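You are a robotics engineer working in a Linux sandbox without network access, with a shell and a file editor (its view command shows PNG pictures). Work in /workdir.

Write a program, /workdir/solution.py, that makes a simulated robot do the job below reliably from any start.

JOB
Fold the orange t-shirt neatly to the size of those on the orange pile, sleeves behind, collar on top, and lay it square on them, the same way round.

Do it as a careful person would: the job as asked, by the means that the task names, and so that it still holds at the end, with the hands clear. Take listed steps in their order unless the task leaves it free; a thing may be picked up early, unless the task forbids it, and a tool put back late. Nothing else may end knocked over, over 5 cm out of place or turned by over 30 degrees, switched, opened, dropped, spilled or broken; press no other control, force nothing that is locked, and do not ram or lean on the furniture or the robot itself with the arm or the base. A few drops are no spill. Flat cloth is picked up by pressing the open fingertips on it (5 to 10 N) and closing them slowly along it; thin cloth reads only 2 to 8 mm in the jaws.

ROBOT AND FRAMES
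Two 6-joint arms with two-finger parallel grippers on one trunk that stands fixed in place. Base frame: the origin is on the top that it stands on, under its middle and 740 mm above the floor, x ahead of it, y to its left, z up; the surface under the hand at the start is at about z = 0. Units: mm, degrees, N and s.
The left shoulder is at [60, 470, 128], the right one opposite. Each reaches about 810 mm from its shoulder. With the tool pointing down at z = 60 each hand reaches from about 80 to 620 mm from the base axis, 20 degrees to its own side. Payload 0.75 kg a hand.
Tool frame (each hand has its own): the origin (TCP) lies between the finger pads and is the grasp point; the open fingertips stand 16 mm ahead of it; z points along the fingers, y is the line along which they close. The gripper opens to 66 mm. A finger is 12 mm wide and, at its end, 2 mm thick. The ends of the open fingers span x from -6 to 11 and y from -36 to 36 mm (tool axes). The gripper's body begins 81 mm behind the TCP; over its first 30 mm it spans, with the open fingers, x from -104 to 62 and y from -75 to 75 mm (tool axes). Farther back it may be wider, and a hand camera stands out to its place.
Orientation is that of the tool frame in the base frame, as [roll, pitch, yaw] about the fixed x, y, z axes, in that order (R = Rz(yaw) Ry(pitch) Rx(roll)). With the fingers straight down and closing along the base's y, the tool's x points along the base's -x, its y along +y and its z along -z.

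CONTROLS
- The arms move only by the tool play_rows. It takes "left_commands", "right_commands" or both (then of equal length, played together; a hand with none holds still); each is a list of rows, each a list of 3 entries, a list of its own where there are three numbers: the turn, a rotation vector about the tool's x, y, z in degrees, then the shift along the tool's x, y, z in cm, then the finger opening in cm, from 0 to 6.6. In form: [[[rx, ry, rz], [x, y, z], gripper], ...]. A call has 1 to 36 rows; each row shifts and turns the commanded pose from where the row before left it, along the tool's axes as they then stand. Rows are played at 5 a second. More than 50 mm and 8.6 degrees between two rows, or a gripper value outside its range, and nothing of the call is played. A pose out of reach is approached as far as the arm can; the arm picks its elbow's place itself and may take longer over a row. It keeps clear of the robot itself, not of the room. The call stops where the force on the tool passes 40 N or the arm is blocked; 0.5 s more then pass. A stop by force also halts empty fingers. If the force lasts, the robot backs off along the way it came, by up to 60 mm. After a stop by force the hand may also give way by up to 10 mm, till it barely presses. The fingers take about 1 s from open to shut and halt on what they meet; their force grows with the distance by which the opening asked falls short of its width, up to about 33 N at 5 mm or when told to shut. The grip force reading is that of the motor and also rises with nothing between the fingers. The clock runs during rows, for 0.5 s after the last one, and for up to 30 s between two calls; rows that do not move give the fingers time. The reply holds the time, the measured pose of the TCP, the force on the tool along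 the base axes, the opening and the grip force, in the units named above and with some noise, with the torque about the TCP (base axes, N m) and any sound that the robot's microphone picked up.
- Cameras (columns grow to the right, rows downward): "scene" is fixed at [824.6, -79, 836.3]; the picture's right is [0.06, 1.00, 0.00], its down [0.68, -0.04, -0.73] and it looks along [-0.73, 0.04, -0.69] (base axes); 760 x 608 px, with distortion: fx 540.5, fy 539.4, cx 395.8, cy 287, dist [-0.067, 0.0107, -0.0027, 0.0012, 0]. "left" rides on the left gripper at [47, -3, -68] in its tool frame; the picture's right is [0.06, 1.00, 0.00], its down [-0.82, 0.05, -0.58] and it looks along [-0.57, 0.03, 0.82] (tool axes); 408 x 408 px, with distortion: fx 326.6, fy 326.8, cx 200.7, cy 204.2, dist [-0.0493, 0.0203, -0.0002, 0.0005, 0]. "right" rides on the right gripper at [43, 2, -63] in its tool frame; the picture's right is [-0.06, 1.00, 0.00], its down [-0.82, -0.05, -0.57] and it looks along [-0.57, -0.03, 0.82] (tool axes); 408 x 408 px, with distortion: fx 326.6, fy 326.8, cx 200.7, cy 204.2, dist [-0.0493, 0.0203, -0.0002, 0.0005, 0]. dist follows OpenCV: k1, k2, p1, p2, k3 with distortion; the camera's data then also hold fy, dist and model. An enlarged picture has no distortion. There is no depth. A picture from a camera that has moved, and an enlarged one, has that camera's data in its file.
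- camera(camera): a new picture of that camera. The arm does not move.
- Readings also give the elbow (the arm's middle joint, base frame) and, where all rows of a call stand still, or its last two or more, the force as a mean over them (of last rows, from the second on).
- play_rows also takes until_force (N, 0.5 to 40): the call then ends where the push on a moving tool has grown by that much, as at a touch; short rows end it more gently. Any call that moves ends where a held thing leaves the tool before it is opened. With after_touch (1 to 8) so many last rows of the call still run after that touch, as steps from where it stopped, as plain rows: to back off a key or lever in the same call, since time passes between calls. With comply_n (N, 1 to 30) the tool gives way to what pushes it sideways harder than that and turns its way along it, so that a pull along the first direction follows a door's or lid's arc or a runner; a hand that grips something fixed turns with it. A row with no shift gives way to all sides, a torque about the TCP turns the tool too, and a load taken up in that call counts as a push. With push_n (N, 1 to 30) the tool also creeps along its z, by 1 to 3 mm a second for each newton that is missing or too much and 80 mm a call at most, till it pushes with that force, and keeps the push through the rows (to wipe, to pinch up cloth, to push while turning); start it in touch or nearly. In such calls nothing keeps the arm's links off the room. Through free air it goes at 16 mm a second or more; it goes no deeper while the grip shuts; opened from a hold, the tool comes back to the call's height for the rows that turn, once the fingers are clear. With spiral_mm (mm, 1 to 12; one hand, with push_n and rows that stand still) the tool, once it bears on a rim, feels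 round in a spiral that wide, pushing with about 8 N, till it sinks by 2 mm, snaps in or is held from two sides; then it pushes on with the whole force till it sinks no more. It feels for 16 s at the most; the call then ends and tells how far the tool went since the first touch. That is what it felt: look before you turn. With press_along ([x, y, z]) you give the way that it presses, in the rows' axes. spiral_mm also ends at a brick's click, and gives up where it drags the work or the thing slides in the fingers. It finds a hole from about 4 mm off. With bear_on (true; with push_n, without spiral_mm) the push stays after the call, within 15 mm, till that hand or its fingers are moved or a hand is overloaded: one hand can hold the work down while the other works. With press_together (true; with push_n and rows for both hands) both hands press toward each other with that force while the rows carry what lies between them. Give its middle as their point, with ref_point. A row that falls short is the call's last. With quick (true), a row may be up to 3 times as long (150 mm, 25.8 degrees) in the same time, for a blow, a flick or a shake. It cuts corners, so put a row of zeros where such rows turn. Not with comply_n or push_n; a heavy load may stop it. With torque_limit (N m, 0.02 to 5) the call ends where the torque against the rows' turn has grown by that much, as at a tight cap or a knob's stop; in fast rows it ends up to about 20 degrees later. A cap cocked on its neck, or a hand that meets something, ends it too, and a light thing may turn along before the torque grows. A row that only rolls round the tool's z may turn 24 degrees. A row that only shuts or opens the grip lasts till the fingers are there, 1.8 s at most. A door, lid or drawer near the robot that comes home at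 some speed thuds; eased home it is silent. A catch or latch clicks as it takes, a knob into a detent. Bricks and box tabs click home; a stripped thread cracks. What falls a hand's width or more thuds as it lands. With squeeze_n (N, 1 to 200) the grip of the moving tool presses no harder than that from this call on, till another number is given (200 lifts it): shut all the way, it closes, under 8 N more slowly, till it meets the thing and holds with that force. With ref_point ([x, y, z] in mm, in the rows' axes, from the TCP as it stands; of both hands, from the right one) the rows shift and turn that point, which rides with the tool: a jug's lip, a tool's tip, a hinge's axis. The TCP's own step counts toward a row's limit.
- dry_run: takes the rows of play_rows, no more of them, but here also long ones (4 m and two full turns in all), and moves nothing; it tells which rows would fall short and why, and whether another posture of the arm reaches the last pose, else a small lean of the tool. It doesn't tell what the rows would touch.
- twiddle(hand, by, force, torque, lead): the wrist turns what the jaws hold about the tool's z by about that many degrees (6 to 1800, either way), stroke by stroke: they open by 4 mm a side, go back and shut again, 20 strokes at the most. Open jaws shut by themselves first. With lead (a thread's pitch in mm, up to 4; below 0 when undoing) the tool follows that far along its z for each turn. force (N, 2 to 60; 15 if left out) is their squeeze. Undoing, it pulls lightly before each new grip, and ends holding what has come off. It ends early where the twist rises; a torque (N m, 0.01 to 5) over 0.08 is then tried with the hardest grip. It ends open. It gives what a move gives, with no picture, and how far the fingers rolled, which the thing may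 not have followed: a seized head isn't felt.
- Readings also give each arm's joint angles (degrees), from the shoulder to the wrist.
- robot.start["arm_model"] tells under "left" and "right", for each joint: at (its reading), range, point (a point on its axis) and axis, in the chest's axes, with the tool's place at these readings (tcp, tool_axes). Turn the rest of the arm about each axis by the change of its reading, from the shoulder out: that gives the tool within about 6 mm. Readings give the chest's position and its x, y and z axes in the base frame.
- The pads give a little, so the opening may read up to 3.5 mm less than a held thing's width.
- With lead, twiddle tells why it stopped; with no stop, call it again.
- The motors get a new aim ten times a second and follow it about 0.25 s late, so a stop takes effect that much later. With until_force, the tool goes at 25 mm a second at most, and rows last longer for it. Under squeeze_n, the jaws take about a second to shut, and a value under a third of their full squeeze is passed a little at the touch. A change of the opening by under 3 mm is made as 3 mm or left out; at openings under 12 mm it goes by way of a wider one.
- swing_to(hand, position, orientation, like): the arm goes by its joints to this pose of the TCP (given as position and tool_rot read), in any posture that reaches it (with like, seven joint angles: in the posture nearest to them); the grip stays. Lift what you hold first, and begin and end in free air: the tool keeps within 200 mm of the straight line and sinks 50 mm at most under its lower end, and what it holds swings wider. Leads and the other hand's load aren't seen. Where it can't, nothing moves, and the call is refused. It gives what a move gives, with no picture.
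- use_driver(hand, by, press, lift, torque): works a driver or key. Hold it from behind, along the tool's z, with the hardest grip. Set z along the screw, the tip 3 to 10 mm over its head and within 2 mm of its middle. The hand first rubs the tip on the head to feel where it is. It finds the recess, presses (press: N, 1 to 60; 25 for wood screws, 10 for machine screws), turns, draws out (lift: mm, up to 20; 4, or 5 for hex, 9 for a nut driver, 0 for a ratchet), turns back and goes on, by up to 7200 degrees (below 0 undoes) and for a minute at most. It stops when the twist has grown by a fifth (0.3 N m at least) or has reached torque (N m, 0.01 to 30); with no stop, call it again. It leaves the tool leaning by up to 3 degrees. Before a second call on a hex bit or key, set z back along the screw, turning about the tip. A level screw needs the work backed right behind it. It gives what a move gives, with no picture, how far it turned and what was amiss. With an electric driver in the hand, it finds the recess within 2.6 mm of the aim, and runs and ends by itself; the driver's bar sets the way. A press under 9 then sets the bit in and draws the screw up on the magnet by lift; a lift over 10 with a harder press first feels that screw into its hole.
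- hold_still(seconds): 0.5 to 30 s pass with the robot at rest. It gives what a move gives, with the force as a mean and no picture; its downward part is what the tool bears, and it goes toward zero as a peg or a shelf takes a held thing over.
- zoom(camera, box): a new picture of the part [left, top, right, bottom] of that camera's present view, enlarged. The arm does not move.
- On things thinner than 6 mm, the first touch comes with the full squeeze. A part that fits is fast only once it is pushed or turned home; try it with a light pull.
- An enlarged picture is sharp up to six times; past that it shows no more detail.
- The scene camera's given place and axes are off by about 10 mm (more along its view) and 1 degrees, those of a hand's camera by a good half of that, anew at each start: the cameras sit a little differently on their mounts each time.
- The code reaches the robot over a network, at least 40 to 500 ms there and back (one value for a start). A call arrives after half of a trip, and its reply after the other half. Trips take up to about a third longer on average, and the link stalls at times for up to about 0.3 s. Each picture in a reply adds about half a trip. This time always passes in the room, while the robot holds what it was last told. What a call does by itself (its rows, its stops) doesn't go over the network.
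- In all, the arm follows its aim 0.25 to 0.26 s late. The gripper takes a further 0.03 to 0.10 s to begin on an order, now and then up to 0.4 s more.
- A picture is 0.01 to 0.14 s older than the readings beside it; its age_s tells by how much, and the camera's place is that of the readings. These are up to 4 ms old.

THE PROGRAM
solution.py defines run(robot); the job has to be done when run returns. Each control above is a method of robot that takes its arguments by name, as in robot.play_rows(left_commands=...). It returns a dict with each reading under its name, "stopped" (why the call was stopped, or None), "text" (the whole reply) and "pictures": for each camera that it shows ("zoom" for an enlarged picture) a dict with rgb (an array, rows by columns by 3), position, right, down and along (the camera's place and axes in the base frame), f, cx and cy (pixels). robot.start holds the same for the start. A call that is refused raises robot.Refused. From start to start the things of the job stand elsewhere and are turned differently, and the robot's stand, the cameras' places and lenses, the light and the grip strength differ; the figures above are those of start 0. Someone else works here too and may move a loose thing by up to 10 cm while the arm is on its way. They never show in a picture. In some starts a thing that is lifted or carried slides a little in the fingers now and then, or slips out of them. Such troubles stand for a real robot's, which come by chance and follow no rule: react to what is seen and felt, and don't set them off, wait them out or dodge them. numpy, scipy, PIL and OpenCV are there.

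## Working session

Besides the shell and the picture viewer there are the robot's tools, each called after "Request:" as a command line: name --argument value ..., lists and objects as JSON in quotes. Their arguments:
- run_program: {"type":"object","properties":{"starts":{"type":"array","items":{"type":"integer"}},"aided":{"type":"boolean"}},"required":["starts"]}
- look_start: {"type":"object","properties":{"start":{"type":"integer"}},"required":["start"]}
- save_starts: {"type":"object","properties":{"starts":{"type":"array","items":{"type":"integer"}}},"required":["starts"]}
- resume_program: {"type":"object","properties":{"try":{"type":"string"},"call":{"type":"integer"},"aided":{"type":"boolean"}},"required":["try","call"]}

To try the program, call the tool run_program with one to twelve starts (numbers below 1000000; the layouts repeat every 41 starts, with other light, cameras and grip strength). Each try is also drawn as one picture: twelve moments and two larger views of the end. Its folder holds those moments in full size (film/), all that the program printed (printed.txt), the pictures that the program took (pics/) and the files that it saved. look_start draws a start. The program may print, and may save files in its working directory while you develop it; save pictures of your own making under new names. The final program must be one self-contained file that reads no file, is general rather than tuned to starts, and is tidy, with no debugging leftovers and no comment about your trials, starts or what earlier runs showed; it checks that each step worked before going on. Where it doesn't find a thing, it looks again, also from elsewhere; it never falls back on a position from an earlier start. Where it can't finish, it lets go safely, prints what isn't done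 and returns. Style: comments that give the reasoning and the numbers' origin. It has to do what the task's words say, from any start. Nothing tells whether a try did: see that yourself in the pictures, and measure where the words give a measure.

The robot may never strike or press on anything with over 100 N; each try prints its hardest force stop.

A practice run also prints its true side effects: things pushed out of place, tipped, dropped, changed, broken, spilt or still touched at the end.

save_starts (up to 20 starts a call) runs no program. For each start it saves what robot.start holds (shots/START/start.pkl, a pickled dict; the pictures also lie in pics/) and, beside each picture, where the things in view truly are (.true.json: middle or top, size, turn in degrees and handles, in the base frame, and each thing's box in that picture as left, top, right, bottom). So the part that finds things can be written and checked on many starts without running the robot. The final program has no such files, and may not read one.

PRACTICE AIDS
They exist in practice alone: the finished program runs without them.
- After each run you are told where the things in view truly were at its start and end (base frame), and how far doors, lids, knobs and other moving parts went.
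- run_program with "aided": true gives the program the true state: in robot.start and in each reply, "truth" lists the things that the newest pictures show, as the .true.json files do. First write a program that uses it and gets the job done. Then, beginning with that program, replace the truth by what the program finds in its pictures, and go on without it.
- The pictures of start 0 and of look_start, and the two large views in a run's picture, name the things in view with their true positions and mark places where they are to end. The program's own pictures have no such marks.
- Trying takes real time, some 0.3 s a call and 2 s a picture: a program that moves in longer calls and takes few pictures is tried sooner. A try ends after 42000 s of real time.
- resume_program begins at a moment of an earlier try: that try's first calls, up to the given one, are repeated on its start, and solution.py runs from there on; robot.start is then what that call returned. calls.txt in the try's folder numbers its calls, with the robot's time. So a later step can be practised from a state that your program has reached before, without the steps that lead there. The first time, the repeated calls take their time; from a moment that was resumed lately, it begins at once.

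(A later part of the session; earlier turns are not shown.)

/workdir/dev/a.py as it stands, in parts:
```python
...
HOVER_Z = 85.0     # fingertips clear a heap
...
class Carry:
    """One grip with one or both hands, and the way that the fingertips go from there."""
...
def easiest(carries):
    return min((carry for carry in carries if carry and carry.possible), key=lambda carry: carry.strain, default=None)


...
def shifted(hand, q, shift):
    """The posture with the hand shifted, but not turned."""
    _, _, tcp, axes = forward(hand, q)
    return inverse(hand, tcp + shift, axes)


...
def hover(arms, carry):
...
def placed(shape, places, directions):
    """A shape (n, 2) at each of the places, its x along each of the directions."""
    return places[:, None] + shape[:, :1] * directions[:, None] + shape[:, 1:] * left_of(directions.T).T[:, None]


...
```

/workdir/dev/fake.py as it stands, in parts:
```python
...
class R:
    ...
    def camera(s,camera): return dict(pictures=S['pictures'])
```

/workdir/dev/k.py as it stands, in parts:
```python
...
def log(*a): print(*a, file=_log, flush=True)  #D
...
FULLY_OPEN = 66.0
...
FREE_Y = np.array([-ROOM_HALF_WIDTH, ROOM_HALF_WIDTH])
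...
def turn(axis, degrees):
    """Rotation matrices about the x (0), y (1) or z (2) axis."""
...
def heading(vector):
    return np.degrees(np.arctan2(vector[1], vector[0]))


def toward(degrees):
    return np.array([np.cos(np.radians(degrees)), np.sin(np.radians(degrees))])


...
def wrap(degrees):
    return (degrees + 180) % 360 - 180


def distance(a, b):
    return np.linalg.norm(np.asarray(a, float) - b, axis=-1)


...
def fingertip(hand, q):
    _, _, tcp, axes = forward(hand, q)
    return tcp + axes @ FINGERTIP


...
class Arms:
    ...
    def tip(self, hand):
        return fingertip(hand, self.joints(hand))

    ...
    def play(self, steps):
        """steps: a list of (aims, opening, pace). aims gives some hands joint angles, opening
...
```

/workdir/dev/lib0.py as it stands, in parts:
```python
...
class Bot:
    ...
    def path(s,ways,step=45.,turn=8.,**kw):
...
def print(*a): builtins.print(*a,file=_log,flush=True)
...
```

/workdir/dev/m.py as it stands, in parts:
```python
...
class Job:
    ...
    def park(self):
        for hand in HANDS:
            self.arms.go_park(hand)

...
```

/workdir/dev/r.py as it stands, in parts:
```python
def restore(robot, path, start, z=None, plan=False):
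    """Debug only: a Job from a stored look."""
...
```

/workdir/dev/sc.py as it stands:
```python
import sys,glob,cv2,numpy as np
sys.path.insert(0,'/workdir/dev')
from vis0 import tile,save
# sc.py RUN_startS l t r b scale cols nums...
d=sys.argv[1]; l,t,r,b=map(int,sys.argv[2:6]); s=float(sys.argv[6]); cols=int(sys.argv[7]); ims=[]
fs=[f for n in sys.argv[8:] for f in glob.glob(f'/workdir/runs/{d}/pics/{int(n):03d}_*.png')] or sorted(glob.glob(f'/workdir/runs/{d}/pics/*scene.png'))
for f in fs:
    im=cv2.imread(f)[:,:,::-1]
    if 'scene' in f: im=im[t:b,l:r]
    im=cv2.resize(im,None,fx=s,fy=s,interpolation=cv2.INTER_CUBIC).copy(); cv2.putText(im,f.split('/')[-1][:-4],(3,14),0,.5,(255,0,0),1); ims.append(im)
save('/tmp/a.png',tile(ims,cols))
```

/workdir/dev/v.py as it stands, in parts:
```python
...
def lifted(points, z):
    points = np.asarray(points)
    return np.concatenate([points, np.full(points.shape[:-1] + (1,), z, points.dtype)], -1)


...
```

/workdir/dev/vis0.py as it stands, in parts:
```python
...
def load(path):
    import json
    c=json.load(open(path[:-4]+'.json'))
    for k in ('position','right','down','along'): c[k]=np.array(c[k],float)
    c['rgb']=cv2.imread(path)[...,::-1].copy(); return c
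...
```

```bash
cd /workdir/dev; cat m.py
```

```text
# ---------------------------------------------------------------------------
# The job
# ---------------------------------------------------------------------------

class GiveUp(Exception):
    """The job cannot be finished."""


class Misfolded(Exception):
    """The shirt has to be spread anew."""


class Job:
    def __init__(self, robot):
        self.arms = Arms(robot)
        self.eyes = Eyes(robot, self.arms)
        self.folds = Folds()
        self.pile = self.room = self.far_edge = self.stops = self.places = None
        self.table = self.mask = None  # the newest map of the shirt, and where it covers the table
        self.grips_left = 60
        self.looks = 0  #D

    # --- Finding things

    def survey(self):
        """A map of all the table in front of the robot."""
        x, y = GRID[..., 0], GRID[..., 1]
        front = ((x > 0) & (x < 700) & (np.abs(y) < 520) & (np.hypot(x, y) > 80)
                 & (np.hypot(x - SHOULDER['left'][0], np.abs(y) - SHOULDER['left'][1]) > 150))
        self.park()
        table = TableMap([self.eyes.take('scene')], z=FEATURE_Z)
        return self.eyes.fill(table, lambda seen: front | grown(seen.orange, 30), 8)

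    def calibrate(self):
        table = self.survey()
        centres = [middle_of(mask) for mask in pieces(table.orange, neck=35)]
        views = list(table.views)
        for hand in HANDS:
            self.arms.go_park(other(hand))
            views += self.eyes.varied_views(hand, centres, 9, 0)
        pairs = matched_rays(views, centres)
        errors, gaps = fit_errors(views, pairs)
        log('calibrated', len(gaps), np.median(gaps), errors)  #D
        self.eyes.errors = errors
        self.arms.offset = {hand: errors[hand][:6] for hand in HANDS}
        views = [view.correct(errors) for view in views]
        pile, others = find_pile(TableMap(views, z=FEATURE_Z))
        self.far_edge = TableMap(views, z=0.0).far_edge()
        self.set_pile(pile)
        return outline(others[0])

    def set_pile(self, pile):
        moved = self.pile is None or distance(pile.corners(), self.pile.corners()).max() > 25
        pile.top = PILE_TOP
        self.pile, self.room = pile, Room(pile, self.far_edge)
        log('pile', self.pile.__dict__, 'edge', self.far_edge)  #D
        if moved:
            t0 = time.time()  #D
            self.stops = stopovers(self.room, pile)
            self.places = flat_places(self.room, self.stops)
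            log('places %.0f s' % (time.time() - t0), [(int(c), l.origin, l.angle) for c, l in self.places[:3]])  #D

    def measure_pile(self):
        """Finds the pile anew, from straight above, in case it has been moved."""
        near, shirt = polygon_mask(self.pile.corners(margin=25)), grown(self.mask, 12)
        self.park()
        table = self.eyes.fill(TableMap(z=FEATURE_Z), lambda seen: (near | grown(seen.orange & ~shirt, 20))
                               & (self.room.to_robot > 20), 3)
        pile, _ = find_pile(table, ~shirt)
        self.note('pile', table)  #D
        if pile is None:
            pile, _ = find_pile(self.survey(), ~shirt)
        if pile is None:
            raise GiveUp('the pile is not to be seen')
        self.set_pile(pile)

    def park(self):
        for hand in HANDS:
            self.arms.go_park(hand)

    def note(self, tag, table, **more):  #D
        self.looks += 1  #D
        dump('look%02d' % self.looks, dict(views=[v.__dict__ for v in table.views], pile=self.pile.__dict__, edge=self.far_edge, errors=self.eyes.errors, truth=self.arms.reply.get('truth'), commanded=self.arms.commanded, clock=self.arms.reply['clock'], marks=getattr(self, 'marks', []), tag=tag, z=table.z, felt=self.arms.table_felt, **more))  #D
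        log('LOOK', self.looks, tag, len(table.views), 't', self.arms.reply['clock'], [(t['centre'], t.get('top_z'), t.get('lies_open')) for t in self.arms.reply.get('truth', []) if 'neck' in t])  #D

    def look(self, expected, z=CLOTH_Z):
        """Maps the shirt, which is expected round these points of the table."""
        near = grown(hull_of(expected), 20)
        off_pile = ~polygon_mask(self.pile.corners(margin=14))
        free = (self.room.to_things > 10) & (self.room.to_edge > -40)
        self.park()
        table = TableMap(z=z, pile=self.pile)
        for region in (near, free):
            self.eyes.fill(table, lambda seen: free & (region | grown(seen.orange & off_pile, 30)), 6)
            if found := pieces(table.orange & off_pile):
                self.table, self.mask = table, found[0]
                self.note(getattr(self, 'tag', ''), table)  #D
                return
        raise GiveUp('the shirt is not to be seen')

    # --- Handling

    def attempt(self, moves, carry):
        """Runs moves, which grip and carry, and lets go whatever happens. Tells whether all went as planned."""
        self.grips_left -= 1
        if self.grips_left < 0:
            raise GiveUp('too many tries')
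        log('CARRY', self.tag, '%.2f' % carry.strain, {h: (w[0, :4], w[-1, :4]) for h, w in carry.ways.items()})  #D
        self.marks = [w[i, :2] for w in carry.ways.values() for i in (0, -1)]  #D
        try:
            moves()
            return True
        except Blocked as trouble:
            log('BLOCKED', trouble)  #D
            return False
        finally:
            release(self.arms, list(carry.paths), min(carry.opening - 16, 40))

    def carry_out(self, carry, z=CLOTH_Z):
        """Pinches, carries, lets go and looks."""
        def moves():
            pinch(self.arms, carry)
            top = int(np.argmax(next(iter(carry.ways.values()))[:, 2])) + 2  #D
            if carry.pace > 40: follow(self.arms, carry, 2, top); self.eyes.take('scene'); return follow(self.arms, carry, top)  #D
            follow(self.arms, carry)

        done = self.attempt(moves, carry)
        self.look(carry.footprint if done and carry.footprint is not None else outline(self.mask), z)
        return done

    # --- Spreading

    def spread(self):
        """Lays the shirt out until it is flat, front down and where it can be folded. Returns how it lies."""
        hem, hung, tries = None, False, 0
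        while True:
            lie = self.folds.lie(self.mask)
            light, _ = print_marks(self.table, self.mask)
            print_at = middle_of(light) if area(light) > 400 else None
            flat = tracked(fit_lie(self.mask, [[*lie.origin, lie.angle]]), self.mask, (1, -1))
            log('  area %.0f match %.2f front %d print %s flaws %.0f' % (area(self.mask) / 1000, lie.match, front_up(lie, print_at), print_at, flaws(flat, self.mask)), flat.origin, flat.angle)  #D
            if (print_at is None and flaws(flat, self.mask) < FLAT_ENOUGH
                    and np.isfinite(folding_strain(self.room, flat, self.stops))):
                return flat
            if hem and hem.full and print_at is not None:
                hem.side, hem.sure = -hem.side, True
            elif hem and hem.full:
                hem.sure = True
            carry = hem and tries < 4 and self.lay_by_hem(self.hem_again(hem), hem.side if hem.sure else 0)
            if not carry and lie.match > 0.84:
                carry = self.lay_by_fit(lie, print_at, tries < 4)
            if not carry and hung:
                carry = self.lay_by_ends()
            carry = carry or self.hang(hung)
            tries = tries + 1 if carry.by_hem else 0
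            hung = self.carry_out(carry) and carry.footprint is not None or hung
            hem = carry if carry.by_hem else None

    def hem_again(self, last):
        """The grips at the hem's corners, which the last lay has left on top and in front; None if they are not there."""
        grips = []
        for released, opposite in zip(last.released, last.released[::-1]):
            outward = unit(last.direction + unit(released - opposite))
            corner = corner_near(self.mask, released + 24 * outward, outward)
            if distance(corner, released) > 70:
                return None
            grips.append(corner - 24 * outward)
        return grips

    def lay_by_hem(self, grips, side):
        """side: toward which side of the grips' line the hands must lead for the front to end down; 0 if unknown."""
        if grips is None:
            return None
        lays = Lays(grips, 2 * HEM_GRIP[1] + 6, HEM_DROP, (side,) if side else (1, -1))
        carry, full = lays.onto(self.places), True
        if not carry or (side and 30 * carry.strain > self.places[0][0] + SWAP):
            swap = lays.crosswise(self.room)
            log('  swap?', carry and 30 * carry.strain, swap and 30 * swap.strain)  #D
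            if swap and (not carry or 30 * swap.strain < 45):
                carry, full = swap, False
        if carry:
            carry.by_hem, carry.full, carry.sure = True, full, bool(side)
            self.tag = 'hem' if full else 'swap'  #D
        return carry

    def lay_by_fit(self, lie, print_at, by_hem):
        """The hem's corners make the shirt flat; the cuffs, or a corner and the far cuff, bring them out."""
        def grips(*corners):
            if all(lie.is_free(mirrored(corner, side)) for corner, _, side in corners):
                return [corner_grip(lie, self.mask, mirrored(corner, side), mirrored(grip, side)) for corner, grip, side in corners]
            return None

        carry = by_hem and self.lay_by_hem(grips((HEM, HEM_GRIP, 1), (HEM, HEM_GRIP, -1)), front_up(lie, print_at))
        if not carry and (cuffs := grips((CUFF_TOP, CUFF_GRIP, 1), (CUFF_TOP, CUFF_GRIP, -1))):
            carry = Lays(cuffs, 2 * CUFF_GRIP[1], 345.0).anywhere(self.room)
            self.tag = 'cuffs'  #D
        for side in (1, -1):
            if not carry and (ends := grips((HEM, HEM_GRIP, side), (CUFF_TOP, CUFF_GRIP, -side))):
                carry = Lays(ends, 480.0, 290.0).anywhere(self.room)
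                self.tag = 'diag'  #D
        return carry

    def lay_by_ends(self):
        """Laid in a line, the shirt has a hem corner at one end and the far cuff at the other."""
        ends = farthest_pair(self.mask)
        if distance(*ends) < 455:
            return None
        grips = [tip_near(self.mask, end)[0] for end in ends]
        apart_now = distance(*grips)
        self.tag = 'ends'  #D
        return Lays(grips, max(min(apart_now + 35, 485), apart_now + 5), 290.0).anywhere(self.room)

    def hang(self, hung):
        """Hangs the shirt up by what stands out most; after a lay that is the end that trailed."""
        points = outline(self.mask)[::4]
        if hung and self.released is not None:
            order = np.argsort(-distance(points, self.released))
        else:
            order = np.argsort(-distance(points, middle_of(self.mask)))
        tried = []
        for point in points[order]:
            if all(distance(point, earlier) > 50 for earlier in tried):
                tried.append(point)
                if carry := plan_line(self.room, *tip_near(self.mask, point)):
                    self.released = next(iter(carry.ways.values()))[-1, :2]
                    self.tag = 'hang'  #D
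                    return carry
        raise GiveUp('the shirt is out of reach')

    # --- Folding

    def fold_side(self, lie, side, x, line):
        """Turns the edge over at x until it keeps within line. Returns the Lie, which may have shifted."""
        for tries in range(3):
            spine, out = lie.unfolded(np.array([x, 0.0])), side * left_of(lie.up)
            reach = edge_at(self.mask, spine, out)
            log('  side', side, x, 'reach', reach, 'line', line, lie.origin, lie.angle)  #D
            if reach < line + 22:
                return lie
            # The fold at the hem may have drawn the edge in, or the other way round.
            cloth = max(reach, HEM[1]) if tries == 0 else reach
            carry = plan_side_fold(lie, spine + reach * out, x, side, cloth, line)
            if carry is None:
                break
            self.tag = 'side%+d' % side + ('hem' if x < 100 else 'slv')  #D
            self.carry_out(carry)
            lie = tracked(lie, self.mask, (-1,) if side == 1 else ())
        raise Misfolded

    def fold(self, lie):
        """Folds both sides onto the back and the collar's half over the hem. Returns the folded shirt."""
        for side in (1, -1):
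            for x, line in side_lines(self.pile)[::self.order]:
                lie = self.fold_side(lie, side, x, line)
        for _ in range(3):
            feet = [lie.unfolded(np.array([200.0, side * SHOULDER_Y])) for side in (1, -1)]
            reaches = [edge_at(self.mask, foot, lie.up) for foot in feet]
            log('  shoulders', reaches, lie.origin, lie.angle)  #D
            if max(reaches) < 60:
                break
            carry = min(reaches) > 185 and plan_cross_fold(
                lie, [foot + reach * lie.up for foot, reach in zip(feet, reaches)], self.pile.length)
            if not carry:
                raise Misfolded
            self.tag = 'cross'  #D
            carry.footprint = folded_at(lie, self.pile).corners()
            self.carry_out(carry, FOLDED_Z)
        return self.folded_shirt()

    def folded_shirt(self):
        stack = printed_stack(self.table, self.mask)
        if stack is None:
            raise Misfolded
        sticks_out = (np.abs(stack.local(outline(self.mask))) - (stack.length / 2, stack.width / 2)).max()
        log('  folded %.0f x %.0f sticks %.0f square %.2f' % (stack.width, stack.length, sticks_out, squareness(self.mask)), stack.centre, heading(stack.up))  #D
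        return stack

    # --- Onto the pile

    def print_of(self, expected, z):
        """The print's middle and direction on the shirt that is expected there, from one picture; or None."""
        ring = expected.centre + 90 * toward(np.arange(0.0, 360, 30)).T
        view = self.eyes.view_of(lifted(ring, z))
        if view is None:
            return None
        table = TableMap([view], z)
        self.note('peek', table, centre=expected.centre)  #D
        cloth = table.orange & polygon_mask(expected.corners(margin=25))
        return print_place(table, hull_of(GRID[cloth])) if area(cloth) > SMALLEST_GARMENT else None

    def tow(self, carry, stack, print_turn):
        """print_turn: the angle from the print's direction to the collar's."""
        (hand,) = carry.paths
        scoop(self.arms, carry)
        gripped = self.arms.tip(hand)[:2]
        log('  scooped', self.arms.width(hand), 'grip local', stack.local(gripped), carry.hitch.grip, carry.hitch.lead)  #D
        grips = grips_at(carry.states)
        gone = np.cumsum(np.r_[0, distance(grips[1:], grips[:-1])])
        row = int(np.argmin(np.abs(gone[-1] - gone - 190)))
        if carry.goal is not self.pile or gone[row] < 100:
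            return follow(self.arms, carry, 3)
        # How the shirt really trails is seen on the way, while there is still room to steer.
        follow(self.arms, carry, 3, row + 3)
        angle = carry.states[row, 2] - carry.hitch.lead
        here = self.arms.tip(hand)[:2]

        def at(degrees):
            return Stack(here - carry.hitch.grip @ np.array([toward(degrees), toward(degrees + 90)]),
                         toward(degrees), stack.width, stack.length, 0.0)
        found = self.print_of(at(angle), 35.0)
        off = wrap(heading(found[1]) + print_turn - angle) if found else 0.0
        log('  mid-look off %.1f gone %.0f' % (off, gone[row]), found, here, grips[row])  #D
        # An error in the lead shows in full only after a pull of some bar lengths.
        hitch = Hitch(carry.hitch.grip, carry.hitch.lead - off / (1.15 - np.exp(-gone[row] / TOW_BAR)))
        rest = 2 < abs(off) < 25 and plan_tow_on(self.room, carry, at(angle + off), hitch)
        self.arms.go_park(other(hand))
        if rest:
            log('  rest', rest.states)  #D
            return follow(self.arms, rest)
        return follow(self.arms, carry, row + 3)

    def put_on_pile(self, stack):
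        self.measure_pile()
        for _ in range(3):
            carry = plan_transfer(self.room, stack, self.stops, self.mask)
            if carry is None:
                raise GiveUp('no way to tow')
            middle, direction = print_place(self.table, self.mask)
            self.tag = 'tow%.0f' % carry.hitch.lead  #D
            log('  tow course', carry.states[[0, -1]])  #D
            done = self.attempt(partial(self.tow, carry, stack, heading(stack.up) - heading(direction)), carry)
            if carry.goal is self.pile and done:
                self.park()
                table = self.eyes.fill(TableMap(z=55.0), lambda seen: polygon_mask(self.pile.corners(30)), 3)
                self.note('final', table, centre=self.pile.centre)  #D
                found = print_place(table, hull_of(GRID[table.orange & polygon_mask(self.pile.corners(40))]))
                turned = wrap(heading(found[1]) - heading(direction))
                centre = found[0] + turn(2, turned)[:2, :2] @ (stack.centre - middle)
                log('  FINAL off', self.pile.local(centre), 'turn %.1f' % wrap(heading(stack.up) + turned - heading(self.pile.up)))  #D
                return
            self.look(carry.goal.corners() if done else stack.corners(), FOLDED_Z)
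            stack = self.folded_shirt()

    def run(self):
        self.released = None
        self.order = 1 if int(self.arms.reply['left_position'][0] * 10) % 2 else -1  #D
        log('order', self.order)  #D
        self.look(self.calibrate())
        while True:
            try:
                return self.put_on_pile(self.fold(self.spread()))
            except Misfolded:
                log('MISFOLDED')  #D
                return  #D


PILE_TOP = 42.0
FOLDED_Z = 15.0
FLAT_ENOUGH = 24.0
SWAP = 45.0


def run(robot):
    job = Job(robot)
    job.grips_left = 17  #D
    try:
        job.run()
    except GiveUp as reason:
        log('GIVE UP', reason)  #D
        print('Not done:', reason)
    job.park()
```

```bash
cd /workdir/dev; cat layouts.py r.py e12lib.py e17.py e14.py build.sh after.sh fin.py t11.py
```

```text
PILES={0:(106,-209,-59),1:(314,391,84),2:(310,346,61),3:(304,364,63),4:(396,338,90),5:(225,249,93),6:(161,-274,-107),7:(172,-184,-78),8:(309,410,102),9:(421,399,97),11:(316,475,63),12:(191,-237,-120),13:(408,428,95),14:(243,215,87),16:(375,286,85),17:(305,309,116),18:(330,406,88),19:(148,-205,-62),20:(329,546,77),21:(373,440,87),22:(264,105,78),23:(247,206,63),25:(146,-199,-92),27:(215,-248,-78),29:(415,465,92),30:(246,280,118),32:(322,357,68),33:(180,-186,-78),34:(179,-252,-110),35:(207,-169,-59),36:(422,390,94),37:(332,338,87),38:(177,-272,-119),39:(222,-189,-73)}
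EDGES={0:634,1:597,2:585,3:602,4:582,5:560,6:640,7:622,8:492,9:578,11:590,12:640,13:574,14:466,16:590,17:590,18:594,19:674,20:562,21:590,22:430,23:450,25:690,27:650,29:590,30:438,32:610,33:675,34:660,35:632,36:604,37:590,38:626,39:616}
def room_of(s):
    x,y,a=PILES[s]; FREE_Y[:]=[-ROOM_HALF_WIDTH,ROOM_HALF_WIDTH]
    return Room(Stack(np.array([x,y],float),toward(a+90.),186.,226.,42.),EDGES[s])
PILES.update({10:(347,398,114),15:(364,445,90),24:(33,215,119),26:(230,-66,-63),28:(291,338,118),31:(319,436,119)})
EDGES.update({10:540,15:584,24:292,26:632,28:596,31:542,14:478,16:540,20:542,23:538,29:594,5:540,22:440})
PILES=dict(sorted(PILES.items()))


def restore(robot, path, start, z=None, plan=False):
    """Debug only: a Job from a stored look."""
    D = pickle.load(open(path, 'rb')); S = pickle.load(open('/workdir/shots/%d/start.pkl' % (start % 41), 'rb'))
    class Fake: pass
    fake = Fake(); fake.start = S
    job = Job(fake)
    job.arms.robot = job.eyes.robot = robot
    job.arms.reply = robot.start
    job.arms.commanded = D['commanded']
    job.arms.opening = {h: 66.0 for h in HANDS}
    job.eyes.errors = D['errors']; job.arms.offset = {h: D['errors'][h][:6] for h in HANDS}
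    job.far_edge = D["edge"]; pile = Stack(**{k: D['pile'][k] for k in ('centre', 'up', 'width', 'length', 'top')})
    pile.top = 42.0
    if plan: job.set_pile(pile)
    else: job.pile, job.room = pile, Room(pile, job.far_edge)
    job.arms.table_felt.update(D.get('felt', {})); job.released = None; job.order = -1; job.tag = 'restored'
    def mk(d):
        v = View.__new__(View); v.__dict__.update(d); return v
    job.table = TableMap([mk(d) for d in D['views']], z or D.get('z', CLOTH_Z), pile=job.pile)
    job.mask = pieces(job.table.orange & ~polygon_mask(job.pile.corners(14)))[0]
    return job


def aim_camera(job, hand, place, target):
    pic = pickle.load(open('/workdir/shots/11/start.pkl', 'rb'))
    class A:
        reply = pic
    tcp, axes = Arms.read_pose(A, hand)
    view = View(pic['pictures'][hand], hand, {})
    mount, mount_axes = (view.position - tcp) @ axes, axes.T @ view.axes
    along = unit(np.array(target, float) - place); right = unit(np.cross(along, [0, 0, 1.0])); down = np.cross(along, right)
    tool = np.array([right, down, along]).T @ mount_axes.T
    q = inverse(hand, np.array(place, float) - tool @ mount, tool)
    log('camera posture', q, allowed(hand, q))
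    return q


def snap(job, hand, tag):
    r = job.arms.robot.camera(camera=hand)
    log('SNAP', tag, [(t['name'][:3], t['centre'], t.get('yaw'), t.get('top_z')) for t in r.get('truth', [])])


def top_look(job, tag, z=55.0):
    job.park()
    table = job.eyes.fill(TableMap(z=z), lambda seen: polygon_mask(job.pile.corners(30)), 1)
    job.note(tag, table, centre=job.pile.centre)
    log('TRUTH', job.arms.reply.get('truth'))
    return table


def slip_out(arms, hand, out, opening=30.0):
    q = arms.aim(hand)
    arms.holding = set()
    arms.play([({hand: q}, opening, ROW_MM)])
    tip, axes = fingertip(hand, q), forward(hand, q)[3]
    steps = []
    for d, z in ((40, 10), (55, 60)):
        q2 = shifted(hand, q, [*(d * out), z])
        if not allowed(hand, q2):
            yaw = heading(-axes[:, 0]); flip = np.sign(toward(yaw + 90) @ out)
            q2 = posture(hand, tip + [*(d * out), z], yaw, tilt=flip * TOW_TILT)
        steps.append(({hand: q2}, None, 20))
    arms.play(steps)


def flip(job, edge, out_angle, collar, lay_angle, floor, cam, tag):
    arms = job.arms
    out, o2 = toward(out_angle), toward(lay_angle)
    yaw = out_angle - 90
    rows = [[*(edge + (step - SCOOP_AHEAD) * out), SCOOP_RISE, yaw, 0, SCOOP_TILT] for step in (SCOOP_RUN, -SCOOP_DEPTH)]
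    grip = edge - 50 * out
    rows += [[*(grip + d * out), z, yaw, 0, tilt] for d, z, tilt in ((0, 80, -45), (-15, 140, -30), (-35, 200, -15), (-40, 250, 0))]
    y2 = yaw + wrap(lay_angle + 180 - out_angle)
    rows += [[*(grip + collar) / 2, 260, (yaw + y2) / 2, 0, 0]]
    rows += [[*(collar + d * o2), floor + h, y2, 0, tilt] for d, h, tilt in ((-25, 215, 0), (-15, 172, 5), (45, 135, 18), (100, 100, 30), (145, 62, 38), (178, 28, 42))]
    carry = Carry({'left': np.array(rows)}, SCOOP_OPENING, 22.0, (0,)); carry.floor = 0.0
    log(np.c_[carry.ways['left'], carry.paths['left'][1:]], carry.strain)
    scoop(arms, carry)
    follow(arms, carry, 3, 9)
    log(arms.travel('right', aim_camera(job, 'right', *cam)))
    snap(job, 'right', tag)
    for i, j in ((9, 11), (11, 12), (12, 13), (13, 14)):
        follow(arms, carry, i, j)
        snap(job, 'right', i)
    slip_out(arms, 'left', o2)


def run(robot):
    job = restore(robot, '/workdir/runs/014_start11/look05.pkl', 11, 15.0)
    pile = job.pile
    flip(job, np.array([293.0, -19.0]), 0.0, np.array([300.0, -10.0]), 90.0, 0.0, ([380, -330, 200], [290, 80, 80]), 'table')
    job.look(np.array([[200, -20], [400, -20], [400, 230], [200, 230.0]]), 15.0)
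    c = middle_of(job.mask)
    edge = c + toward(90) * (edge_at(job.mask, c, toward(90)) - 5)
    log('NOTE', c, edge)
    flip(job, edge, 90.0, pile.centre + pile.up * pile.length / 2, heading(-pile.up), 42.0, ([380, 30, 250], [290, 480, 120]), 'pile')
    top_look(job, 'final')


def run(robot):
    job = restore(robot, '/workdir/runs/014_start11/look05.pkl', 11, 15.0)
    arms, pile = job.arms, job.pile
    stack = job.folded_shirt()
    out = -stack.up
    edge = stack.centre + out * (edge_at(job.mask, stack.centre, out) - 6)
    yaw = heading(out) - 90
    rows = [[*(edge + (step - SCOOP_AHEAD) * out), SCOOP_RISE, yaw, 0, SCOOP_TILT] for step in (SCOOP_RUN, -SCOOP_DEPTH)]
    grip = edge - 50 * out
    rows += [[*(grip + d * out), z, yaw, 0, tilt] for d, z, tilt in ((5, 80, -45), (0, 140, -35), (-15, 200, -20), (-15, 290, -5))]
    o2 = -pile.up; y2 = yaw + wrap(heading(o2) - heading(out))
    collar = pile.centre + pile.up * pile.length / 2
    rows += [[*(grip + collar) / 2 + [40, 0], 300, (yaw + y2) / 2, 0, -5]]
    rows += [[*(collar + d * o2), 42 + h, y2, 0, tilt] for d, h, tilt in ((-5, 250, -5), (5, 210, -10), (70, 180, -20), (125, 140, -30), (165, 90, -40), (200, 28, -48))]
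    carry = Carry({'left': np.array(rows)}, SCOOP_OPENING, 22.0, (0,)); carry.floor = 0.0
    log(carry.ways, carry.paths, carry.strain)
    scoop(arms, carry)
    log('grip', stack.local(arms.tip('left')[:2]))
    log(arms.travel('right', aim_camera(job, 'right', [330, -360, 190], [190, 0, 130])))
    for i in range(3, 7):
        follow(arms, carry, i, i + 1)
        snap(job, 'right', i)
    follow(arms, carry, 7, 9)
    log(arms.travel('right', aim_camera(job, 'right', [380, 30, 250], [290, 480, 150])))
    snap(job, 'right', 8)
    for i in range(9, 14):
        follow(arms, carry, i, i + 1)
        snap(job, 'right', i)
    let_go(arms, ['left'], 40.0)
    snap(job, 'right', 'free')
    top_look(job, 'final')
#!/bin/bash
# usage: build.sh files...   (concatenates into solution.py)
cd /workdir/dev; cat "$@" > ../solution.py; python -m py_compile ../solution.py && wc -l ../solution.py
#!/bin/bash
# after.sh RUN: snaps + final view of the newest experiment -> /tmp/a.png
cd /workdir/runs; d=$(ls -d $1_*); date; grep "SNAP\|TRUTH\|grip\|TROUB\|NOTE" $d/log.txt | cut -c1-${2:-200} | sed "s/, None//g; s/\.0//g"; cd /workdir/dev
python fin.py 0.88 180 1 $d:$(ls ../runs/$d | grep look | cut -c5-6 | tail -1) && cp /tmp/a.png ../runs/$d/pics/999_top.png
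python sc.py $d 0 0 760 608 0.85 4 $(ls ../runs/$d/pics | grep "png" | cut -c1-3 | grep -v "^000" | sort -u)
# fin.py cell half cols RUN_startS:look ... -> views centred on the pile (or the stored centre)
exec(open('/workdir/dev/big.py').read().split("if __name__=='__main__':\n    # big")[0])
cell,half,cols=float(sys.argv[1]),float(sys.argv[2]),int(sys.argv[3]); ims=[]
for a in sys.argv[4:]:
    d,ns=a.split(':')
    for n in ns.split(','):
        f=f'/workdir/runs/{d}/look{int(n):02d}.pkl'; D=pickle.load(open(f,'rb')); c=D.get('centre')
        im=fine(f,c,half,cell,D.get('z',15.))
        if c is not None:
            p=Stack(**{k:D['pile'][k] for k in ('centre','up','width','length','top')})
            cv2.polylines(im,[np.int32((im.shape[0]-1-(p.corners()-c+half)/cell)[:,::-1])],True,(0,0,255),1)
        ims.append(im)
save('/tmp/a.png',tile(ims,cols))
exec(open('/workdir/dev/fake.py').read())
D=pickle.load(open(sys.argv[1] if len(sys.argv)>1 else '/workdir/runs/014_start11/look05.pkl','rb'))
run(R(D['commanded']))
```

View /workdir/start0/pics/000_scene.png

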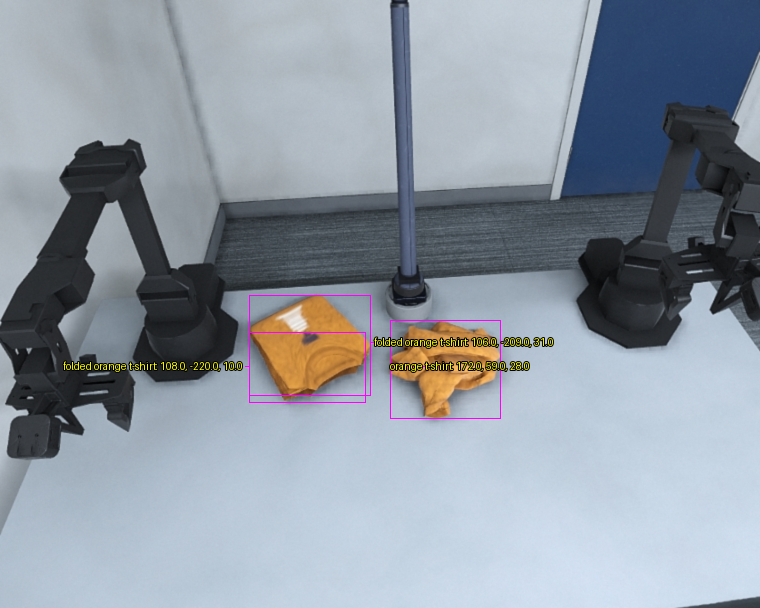

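```bash
cd /workdir/dev; ./after.sh 024 160; cat ../shots/11/pics/*scene*.true.json | head -80; cat ../runs/024_start11/printed.txt | tail -20
```

```text
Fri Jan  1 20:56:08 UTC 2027
grip [-48.9   2.1]
SNAP 3 [('ora', [216, -14, 40], 98)]
SNAP 4 [('ora', [229, -13, 71], 146)]
SNAP 5 [('ora', [232, -15, 128], 215)]
SNAP 6 [('ora', [234, -20, 213], 306)]
SNAP 8 [('ora', [225, 535, 230], 318), ('fol', [316, 475, 31], 63), ('fol', [323, 476, 10], 61)]
SNAP 9 [('ora', [230, 532, 192], 280), ('fol', [316, 475, 31], 63), ('fol', [323, 476, 10], 61)]
SNAP 10 [('ora', [284, 502, 157], 245), ('fol', [316, 475, 31], 63), ('fol', [323, 476, 10], 61)]
SNAP 11 [('ora', [325, 482, 120], 203), ('fol', [316, 475, 31], 63), ('fol', [323, 476, 10], 61)]
SNAP 12 [('ora', [346, 471, 85], 151), ('fol', [316, 475, 31], 63), ('fol', [323, 476, 10], 61)]
SNAP 13 [('ora', [362, 464, 63], 102), ('fol', [316, 475, 31], 63), ('fol', [323, 476, 10], 61)]
SNAP free [('ora', [361, 464, 67], 118), ('fol', [316, 475, 31], 63), ('fol', [323, 476, 10], 61)]
TRUTH [{'name': 'orange t-shirt', 'centre': [363, 464, 64], 'corners': [[231, 471, 44], [399, 356, 34], [469, 471, 38], [311, 588, 4
{"time_s": 0.0, "things": [{"name": "orange t-shirt", "centre": [423.0, -30.0, 28.0], "corners": [[312.0, 30.0, 7.0], [410.0, -129.0, 38.0], [507.0, -116.0, 13.0], [450.0, 79.0, 11.0]], "top_z": 73.0, "own_corners": [[484.0, -54.0, 2.0], [464.0, 36.0, 2.0], [437.0, 66.0, 1.0], [459.0, -116.0, 1.0]], "lies_open": 0.21, "neck": [326.0, 0.0, 2.0], "box": [250, 394, 431, 526]}, {"name": "folded orange t-shirt", "centre": [316.0, 475.0, 31.0], "size": [189.0, 229.0, 21.0], "yaw": 63.0, "tilt": 0, "foot_top_z": [21.0, 42.0], "box": [646, 359, 809, 505]}, {"name": "folded orange t-shirt", "centre": [323.0, 476.0, 10.0], "size":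 [189.0, 229.0, 21.0], "yaw": 61.0, "tilt": 0, "foot_top_z": [-2.0, 22.0], "box": [644, 425, 808, 522]}]}
```

View /tmp/a.png

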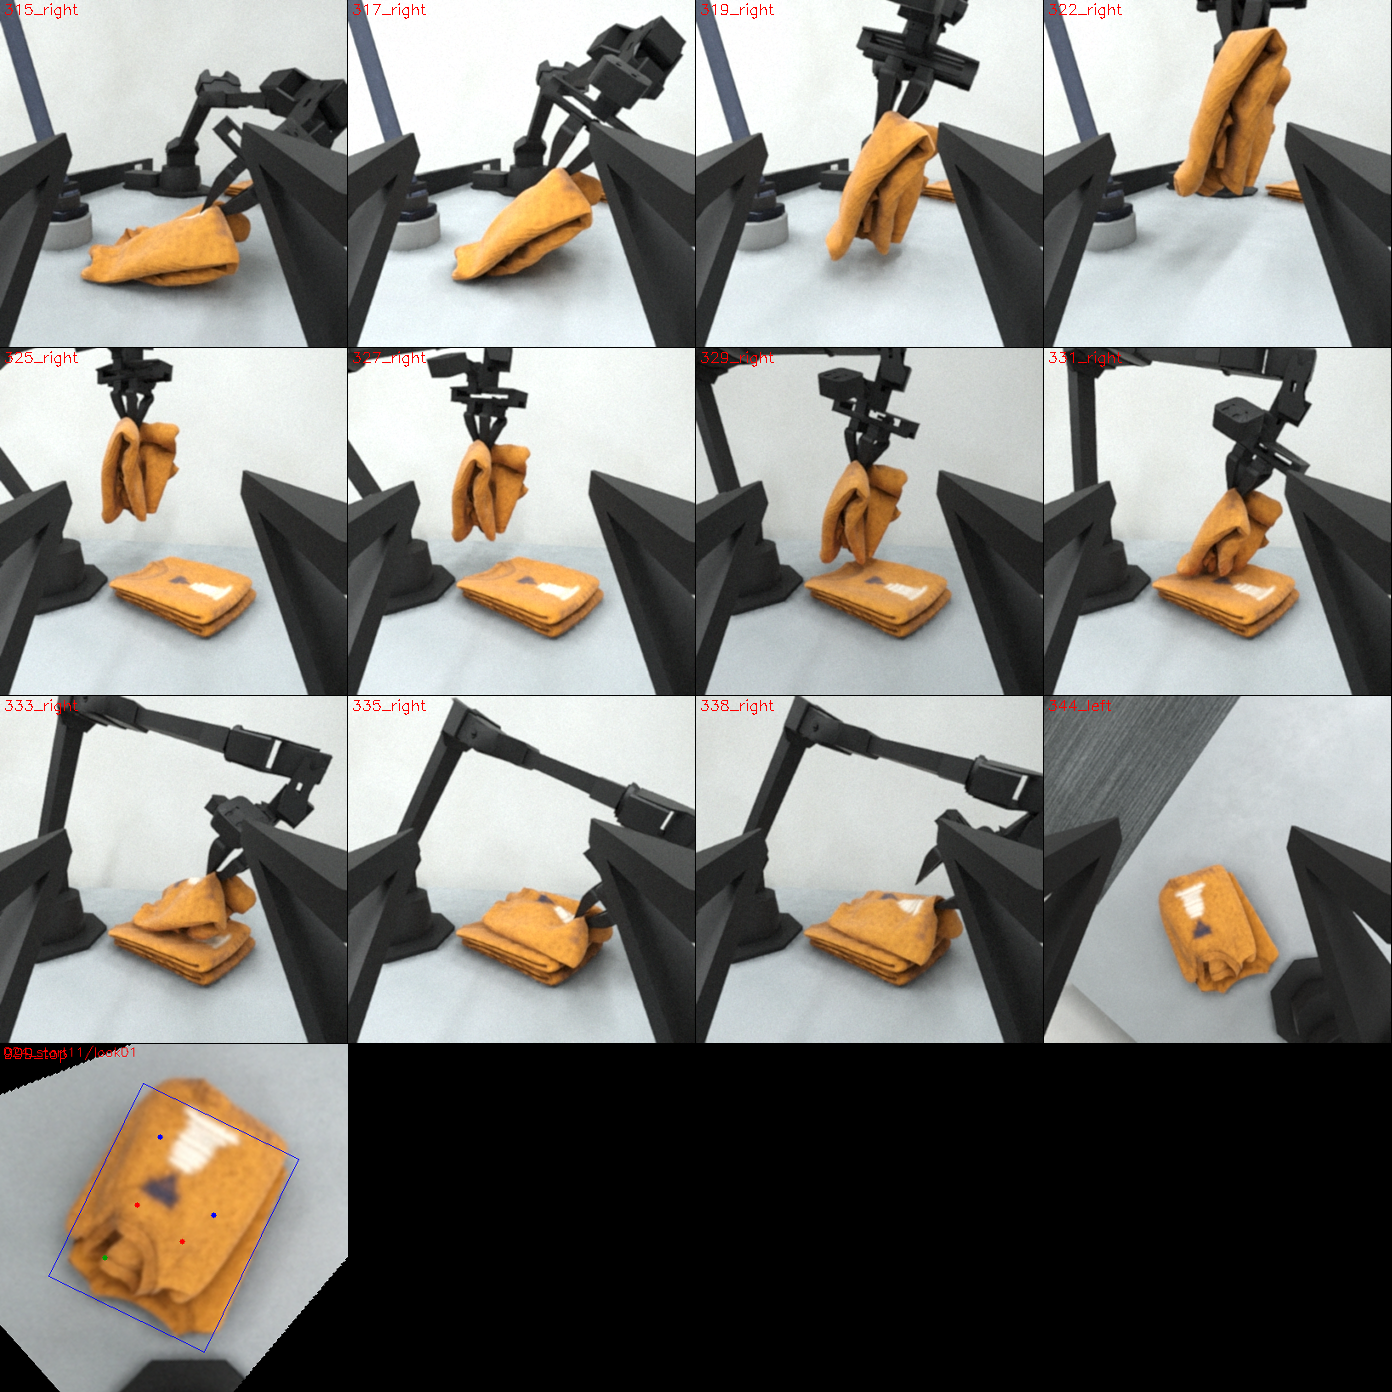

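```bash
cd /workdir/dev; cp z.py old/z_tow.py; cp m.py old/m_020.py
cat > u.py <<'EOF'


# ---------------------------------------------------------------------------
# Sliding the pile
# ---------------------------------------------------------------------------

PUSH_Z = 9.0        # the fingertips meet the lower shirt, and the upper ones ride along
PUSH_RUN = 30.0     # they come down this far behind it
FINGER_HALF = 7.0   # from a fingertip's middle to the side that pushes
SPIN_RADIUS = 80.0  # how far the pile's underside is from its middle, on average


def arc_poses(start, end, parts):
    """Poses (x, y, heading) on the circular arcs between poses (..., 3), at these parts of the way."""
    swing, chord = wrap(end[..., 2:] - start[..., 2:]), (end - start)[..., None, :2]
    scale = parts * np.sinc(swing * parts / 360) / np.sinc(swing / 360)
    turned = turn(2, swing * (parts - 1) / 2)[..., :2, :2] @ chord[..., None]
    return np.concatenate([start[..., None, :2] + scale[..., None] * turned[..., 0],
                           (start[..., 2:] + swing * parts)[..., None]], -1)


def push_contacts(pile, start, end):
    """For pushes between poses: where the fingers touch (pile axes), their heading there, how far
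    the force slants from that, and how far the place is from the nearest corner."""
    swing, chord = wrap(end[..., 2] - start[..., 2]), (end - start)[..., :2]
    course = np.degrees(np.arctan2(chord[..., 1], chord[..., 0])) - swing / 2 - start[..., 2]
    slant = wrap(4 * course) / 4
    face = np.round(course - slant)
    depth, breadth = np.where(face % 180 == 0, *np.reshape([[pile.length, pile.width], [pile.width, pile.length]],
                                                           (2, 2) + (1,) * face.ndim)) / 2
    # To turn the pile, the force has to pass its middle on the outside of the bend.
    bend = 2 * np.sin(np.radians(swing / 2)) / np.maximum(distance(chord, 0), 1)
    aside = -SPIN_RADIUS**2 * bend / np.cos(np.radians(slant)) - depth * np.tan(np.radians(slant))
    local = turn(2, face)[..., :2, :2] @ np.stack([-depth - FINGER_HALF, aside], -1)[..., None]
    return local[..., 0], face, slant, breadth - np.abs(aside)


def push_way(pile, start, end, lean):
    local, face, _, _ = push_contacts(pile, start, end)
    count = int(max(distance(start[:2], end[:2]) / 40, abs(wrap(end[2] - start[2])) / 10)) + 2
    poses = arc_poses(start, end, np.linspace(0, 1, count))
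    tips = placed(local[None], poses[:, :2], toward(poses[:, 2]).T)[:, 0]
    yaws = poses[:, 2] + face
    tips = np.vstack([tips[0] - PUSH_RUN * toward(yaws[0]), tips, tips[-1] - PUSH_RUN * toward(yaws[-1])])
    return np.c_[lifted(tips, PUSH_Z), np.r_[yaws[0], yaws, yaws[-1]], np.full(len(tips), lean)]


def push(arms, carry):
    (hand, path), = carry.paths.items()
    hover(arms, carry)
    over = shifted(hand, path[1], [0, 0, 22])
    arms.play([({hand: over}, None, 30)])
    lag = np.clip(fingertip(hand, over) - arms.tip(hand), -10, 10) * (0, 0, 1)
    for first in range(1, len(path), 3):
        arms.play([({hand: shifted(hand, q, lag)}, None, carry.pace) for q in path[first:first + 3]])
        lag[2] += 0.8 * np.clip(PUSH_Z + arms.table_felt[hand] - arms.tip(hand)[2], -6, 6)
    arms.play([({hand: shifted(hand, path[-1], [0, 0, HOVER_Z])}, None, 30)])
EOF
cat > e18.py <<'EOF'


def true_pile(job):
    r = job.arms.robot.camera(camera='scene')
    t = sorted([t for t in r.get('truth', []) if 'folded' in t['name']], key=lambda t: -t['centre'][2])
    return [np.array([*x['centre'][:2], x['yaw'] + 90.0]) for x in t]


def run(robot):
    job = restore(robot, '/workdir/runs/014_start11/look05.pkl', 11, 15.0)
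    arms, pile = job.arms, job.pile
    pile.width, pile.length = 189.0, 229.0
    FREE_Y[1] = 700
    now = np.array([*pile.centre, heading(pile.up)])
    goals = [(300, 330, 153), (316, 475, 153), (440, 260, 195), (430, 420, 195), (400, 290, 150), (316, 475, 153), (430, 300, 243), (316, 475, 153)]
    for goal in goals:
        goal = np.array(goal, float)
        t = true_pile(job)
        if t:
            now = t[-1].copy(); now[2] = last + wrap(2 * (now[2] - last)) / 2 if 'last' in dir() else now[2]
        log('NOTE true', t, 'goal', goal, push_contacts(pile, now, goal))
        carry = easiest(Carry({'left': push_way(pile, now, goal, lean)}, FULLY_OPEN, 20.0, (0,)) for lean in (20, 5))
        if not carry:
            log('NOTE impossible'); continue
        log(np.c_[carry.ways['left'], carry.paths['left'][1:]], carry.strain, carry.flips)
        push(arms, carry)
        last = goal[2]
        if not t: now = goal
        job.park()
    log('NOTE true', true_pile(job))
EOF
./build.sh k.py v.py c.py y.py p.py s.py a.py g.py f.py z.py u.py m.py r.py e12lib.py e18.py; rm -f log.txt; OMP_NUM_THREADS=1 python t11.py; grep NOTE log.txt; cat fake.py
```

```text
2175 ../solution.py
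# offline robot: follows commands exactly, returns stored pictures
import sys,os
os.chdir('/tmp'); exec(open('/workdir/solution.py').read())
S=pickle.load(open('/workdir/shots/11/start.pkl','rb'))
class R:
    start=dict(S)
    def __init__(s,cmd):
        s.pose={h:[np.array(cmd[h][0]),np.array(cmd[h][1])] for h in HANDS}; s.t=0; s.start=s.reply()
    def reply(s):
        r=dict(stopped=None,clock=s.t)
        for h in HANDS:
            r[h+'_position']=s.pose[h][0]; r[h+'_tool_rot']=Rotation.from_matrix(s.pose[h][1]).as_euler('xyz',degrees=True); r[h+'_width']=5; r[h+'_force']=[0,0,0]; r[h+'_finger_force']=0
        return r
    def play_rows(s,left_commands=None,right_commands=None,**k):
        for h,rows in (('left',left_commands),('right',right_commands)):
            for t,d,g in rows or []:
                assert np.linalg.norm(t)<=8.6 and np.linalg.norm(d)<=5, (t,d)
                s.pose[h][0]=s.pose[h][0]+s.pose[h][1]@np.array(d)*10; s.pose[h][1]=s.pose[h][1]@Rotation.from_rotvec(t,degrees=True).as_matrix()
        s.t+=0.2*len(left_commands or right_commands)+0.5
        return s.reply()
    def camera(s,camera): return dict(pictures=S['pictures'])grep: log.txt: No such file or directory
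```

```bash
cd /workdir/dev; grep NOTE /tmp/log.txt | tail -12 | cut -c1-250; rm /tmp/log.txt; python - <<'EOF'
import pickle
D=pickle.load(open('/workdir/runs/014_start11/look05.pkl','rb')); print(D['pile'], D.keys())
EOF
```

```text
NOTE [301. 104.] [301. 213.]
NOTE true [] goal [300. 330. 153.] (array([  33.4, -101.5]), np.float64(-270.0), np.float64(19.97212373360378), np.float64(81.050566795922))
NOTE true [] goal [316. 475. 153.] (array([-35.7, 101.5]), np.float64(-90.0), np.float64(20.703181281015603), np.float64(78.78542931849972))
NOTE true [] goal [440. 260. 195.] (array([  91.4, -101.5]), np.float64(-270.0), np.float64(35.97394866023603), np.float64(23.07008671875346))
NOTE true [] goal [430. 420. 195.] (array([ 19.1, 101.5]), np.float64(-90.0), np.float64(-11.423665625002641), np.float64(95.40483469788643))
NOTE true [] goal [400. 290. 150.] (array([ -46. , -101.5]), np.float64(-270.0), np.float64(-5.494616791916485), np.float64(68.5255005962337))
NOTE true [] goal [316. 475. 153.] (array([-121.5,   84.5]), np.float64(0.0), np.float64(-37.07938362135302), np.float64(10.036167622043806))
NOTE true [] goal [430. 300. 243.] (array([  70.3, -101.5]), np.float64(-270.0), np.float64(15.081370326045771), np.float64(44.153222332414614))
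NOTE true [] goal [316. 475. 153.] (array([ 19.4, 101.5]), np.float64(-90.0), np.float64(15.081370326045771), np.float64(95.08341471220993))
NOTE true []
{'centre': array([316.52205955, 475.52710061]), 'up': array([-0.89956809,  0.43678056]), 'width': np.float64(178.9471984568383), 'length': np.float64(222.1264667003566), 'top': 35.0} dict_keys(['views', 'pile', 'edge', 'errors', 'truth', 'commanded', 'clock', 'marks'])
```

Request:
resume_program --try "014_start11" --call 255 --aided true

```text
start 11: the program ran to its end; ended at 651 s after 67 calls; force stops 0; side effects: club pile was pushed out of place; picture: runs/028_start11/film.png
truly, at the start (base frame, mm): orange t-shirt middle [423.0, -30.0, 28.0], its own corners (two of the hem, then the upper outer ends) [[484.0, -54.0, 2.0], [464.0, 36.0, 2.0], [437.0, 66.0, 1.0], [459.0, -116.0, 1.0]], the middle of its top edge [326.0, 0.0, 2.0], 21% lying open; folded orange t-shirt middle [316.0, 475.0, 31.0], turned 63.0 degrees; folded orange t-shirt middle [323.0, 476.0, 10.0], turned 61.0 degrees
truly, at the end (base frame, mm): orange t-shirt middle [201.0, -19.0, 16.0], its own corners (two of the hem, then the upper outer ends) [[147.0, -76.0, 14.0], [150.0, -7.0, 11.0], [201.0, 83.0, 1.0], [188.0, -79.0, 19.0]], the middle of its top edge [76.0, -15.0, 2.0], 28% lying open; folded orange t-shirt middle [369.0, 442.0, 31.0], turned 57.0 degrees; folded orange t-shirt middle [363.0, 439.0, 10.0], turned 60.0 degrees
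```

```bash
cd /workdir/runs/028_start11; grep "NOTE" log.txt | sed 's/np.float64//g; s/array//g; s/\(\.[0-9]\)[0-9]*/\1/g' | cut -c1-220; grep -A14 -m1 "play" log.txt | cut -c1-150
```

```text
NOTE true [] goal [300. 330. 153.] (([  33.4, -101.5]), (-270.0), (19.9), (81.0))
NOTE true [([287., 332., 156.]), ([293., 334., 154.])] goal [316. 475. 153.] (([-28.5, 101.5]), (-90.0), (17.2), (86.0))
NOTE true [([335., 452., 151.]), ([340., 451., 150.])] goal [440. 260. 195.] (([  94.3, -101.5]), (-270.0), (35.1), (20.2))
NOTE true [([380., 231., 171.]), ([378., 245., 168.])] goal [430. 420. 195.] (([ 13.6, 101.5]), (-90.0), (-18.0), (100.9))
NOTE true [([401., 392., 192.]), ([392., 390., 191.])] goal [400. 290. 150.] (([ -22.4, -101.5]), (-270.0), (14.0), (92.1))
NOTE true [([394., 293., 153.]), ([392., 294., 153.])] goal [316. 475. 153.] (([-121.5,   96.8]), (0.0), (-40.2), (-2.3))
NOTE true [([293., 425., 171.]), ([293., 433., 171.])] goal [430. 300. 243.] (([  73.9, -101.5]), (-270.0), (18.8), (40.6))
NOTE true [([422., 254., 220.]), ([413., 264., 218.])] goal [316. 475. 153.] (([ -1.5, 101.5]), (-90.0), (19.1), (112.9))
NOTE true [([369., 442., 147.]), ([363., 439., 150.])]
  play t=535.6 rows 20 sim 6.2 real 4 l tip [345.1 605.6  93.8] err [ 1.1 -2.4 -0.1] F [ 1.  -0.7  2.3] w 66.1/0
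  play t=536.8 rows 3 sim 1.2 real 1 l tip [345.6 603.9  31. ] err [ 1.6 -4.   0.1] F [1.3 0.1 1.7] w 66.1/0
  play t=538.7 rows 6 sim 1.9 real 2 l tip [327.2 543.3   6.3] err [-0.2 -1.2 -2.6] F [ 4.   3.1 -1.3] w 66.1/0
  play t=540.5 rows 6 sim 1.8 real 3 l tip [316.2 433.6  13.3] err [-0.  -1.6 -0.4] F [ 4.7  0.2 -1.6] w 66.1/0
  play t=541.5 rows 2 sim 1.0 real 1 l tip [326.2 456.5  12.9] err [-3.7 -5.5 -0.6] F [-4.3 -0.7 -0.3] w 66.1/0
  play t=542.8 rows 3 sim 1.3 real 1 l tip [325.4 457.6  87.8] err [-4.3 -4.4 -6.2] F [ 0.2 -0.4 -2.6] w 66.1/0
  play t=546.4 rows 15 sim 3.6 real 3 l tip [298.9 421.  264.8] err [-0.8  1.3 -5.2] F [-0.4  0.6 -3.7] w 66.1/0
NOTE true [array([287., 332., 156.]), array([293., 334., 154.])] goal [316. 475. 153.] (array([-28.5, 101.5]), np.float64(-90.0), np.float64(17.235476
[[261.  203.3   9.   64.   20.    0.  -63.4  16.3 112.6  17.5  64.6  43.1]
 [274.1 230.3   9.   64.   20.    0.  -59.6  13.7 116.7  18.8  62.3  45.7]
 [279.2 265.7   9.   63.8  20.    0.  -55.8   9.7 122.9  20.3  59.2  48.2]
 [284.4 301.    9.   63.5  20.    0.  -51.2   5.8 128.5  21.9  56.3  51.3]
 [289.8 336.3   9.   63.2  20.    0.  -45.9   2.3 133.4  23.7  53.6  55.1]
 [295.3 371.6   9.   63.   20.    0.  -39.6  -0.9 137.6  25.5  50.8  59.8]
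 [281.7 344.9   9.   63.   20.    0.  -45.9   0.4 135.9  23.9  52.9  55. ]] 0.03987743288660809 {'left': -1}
```

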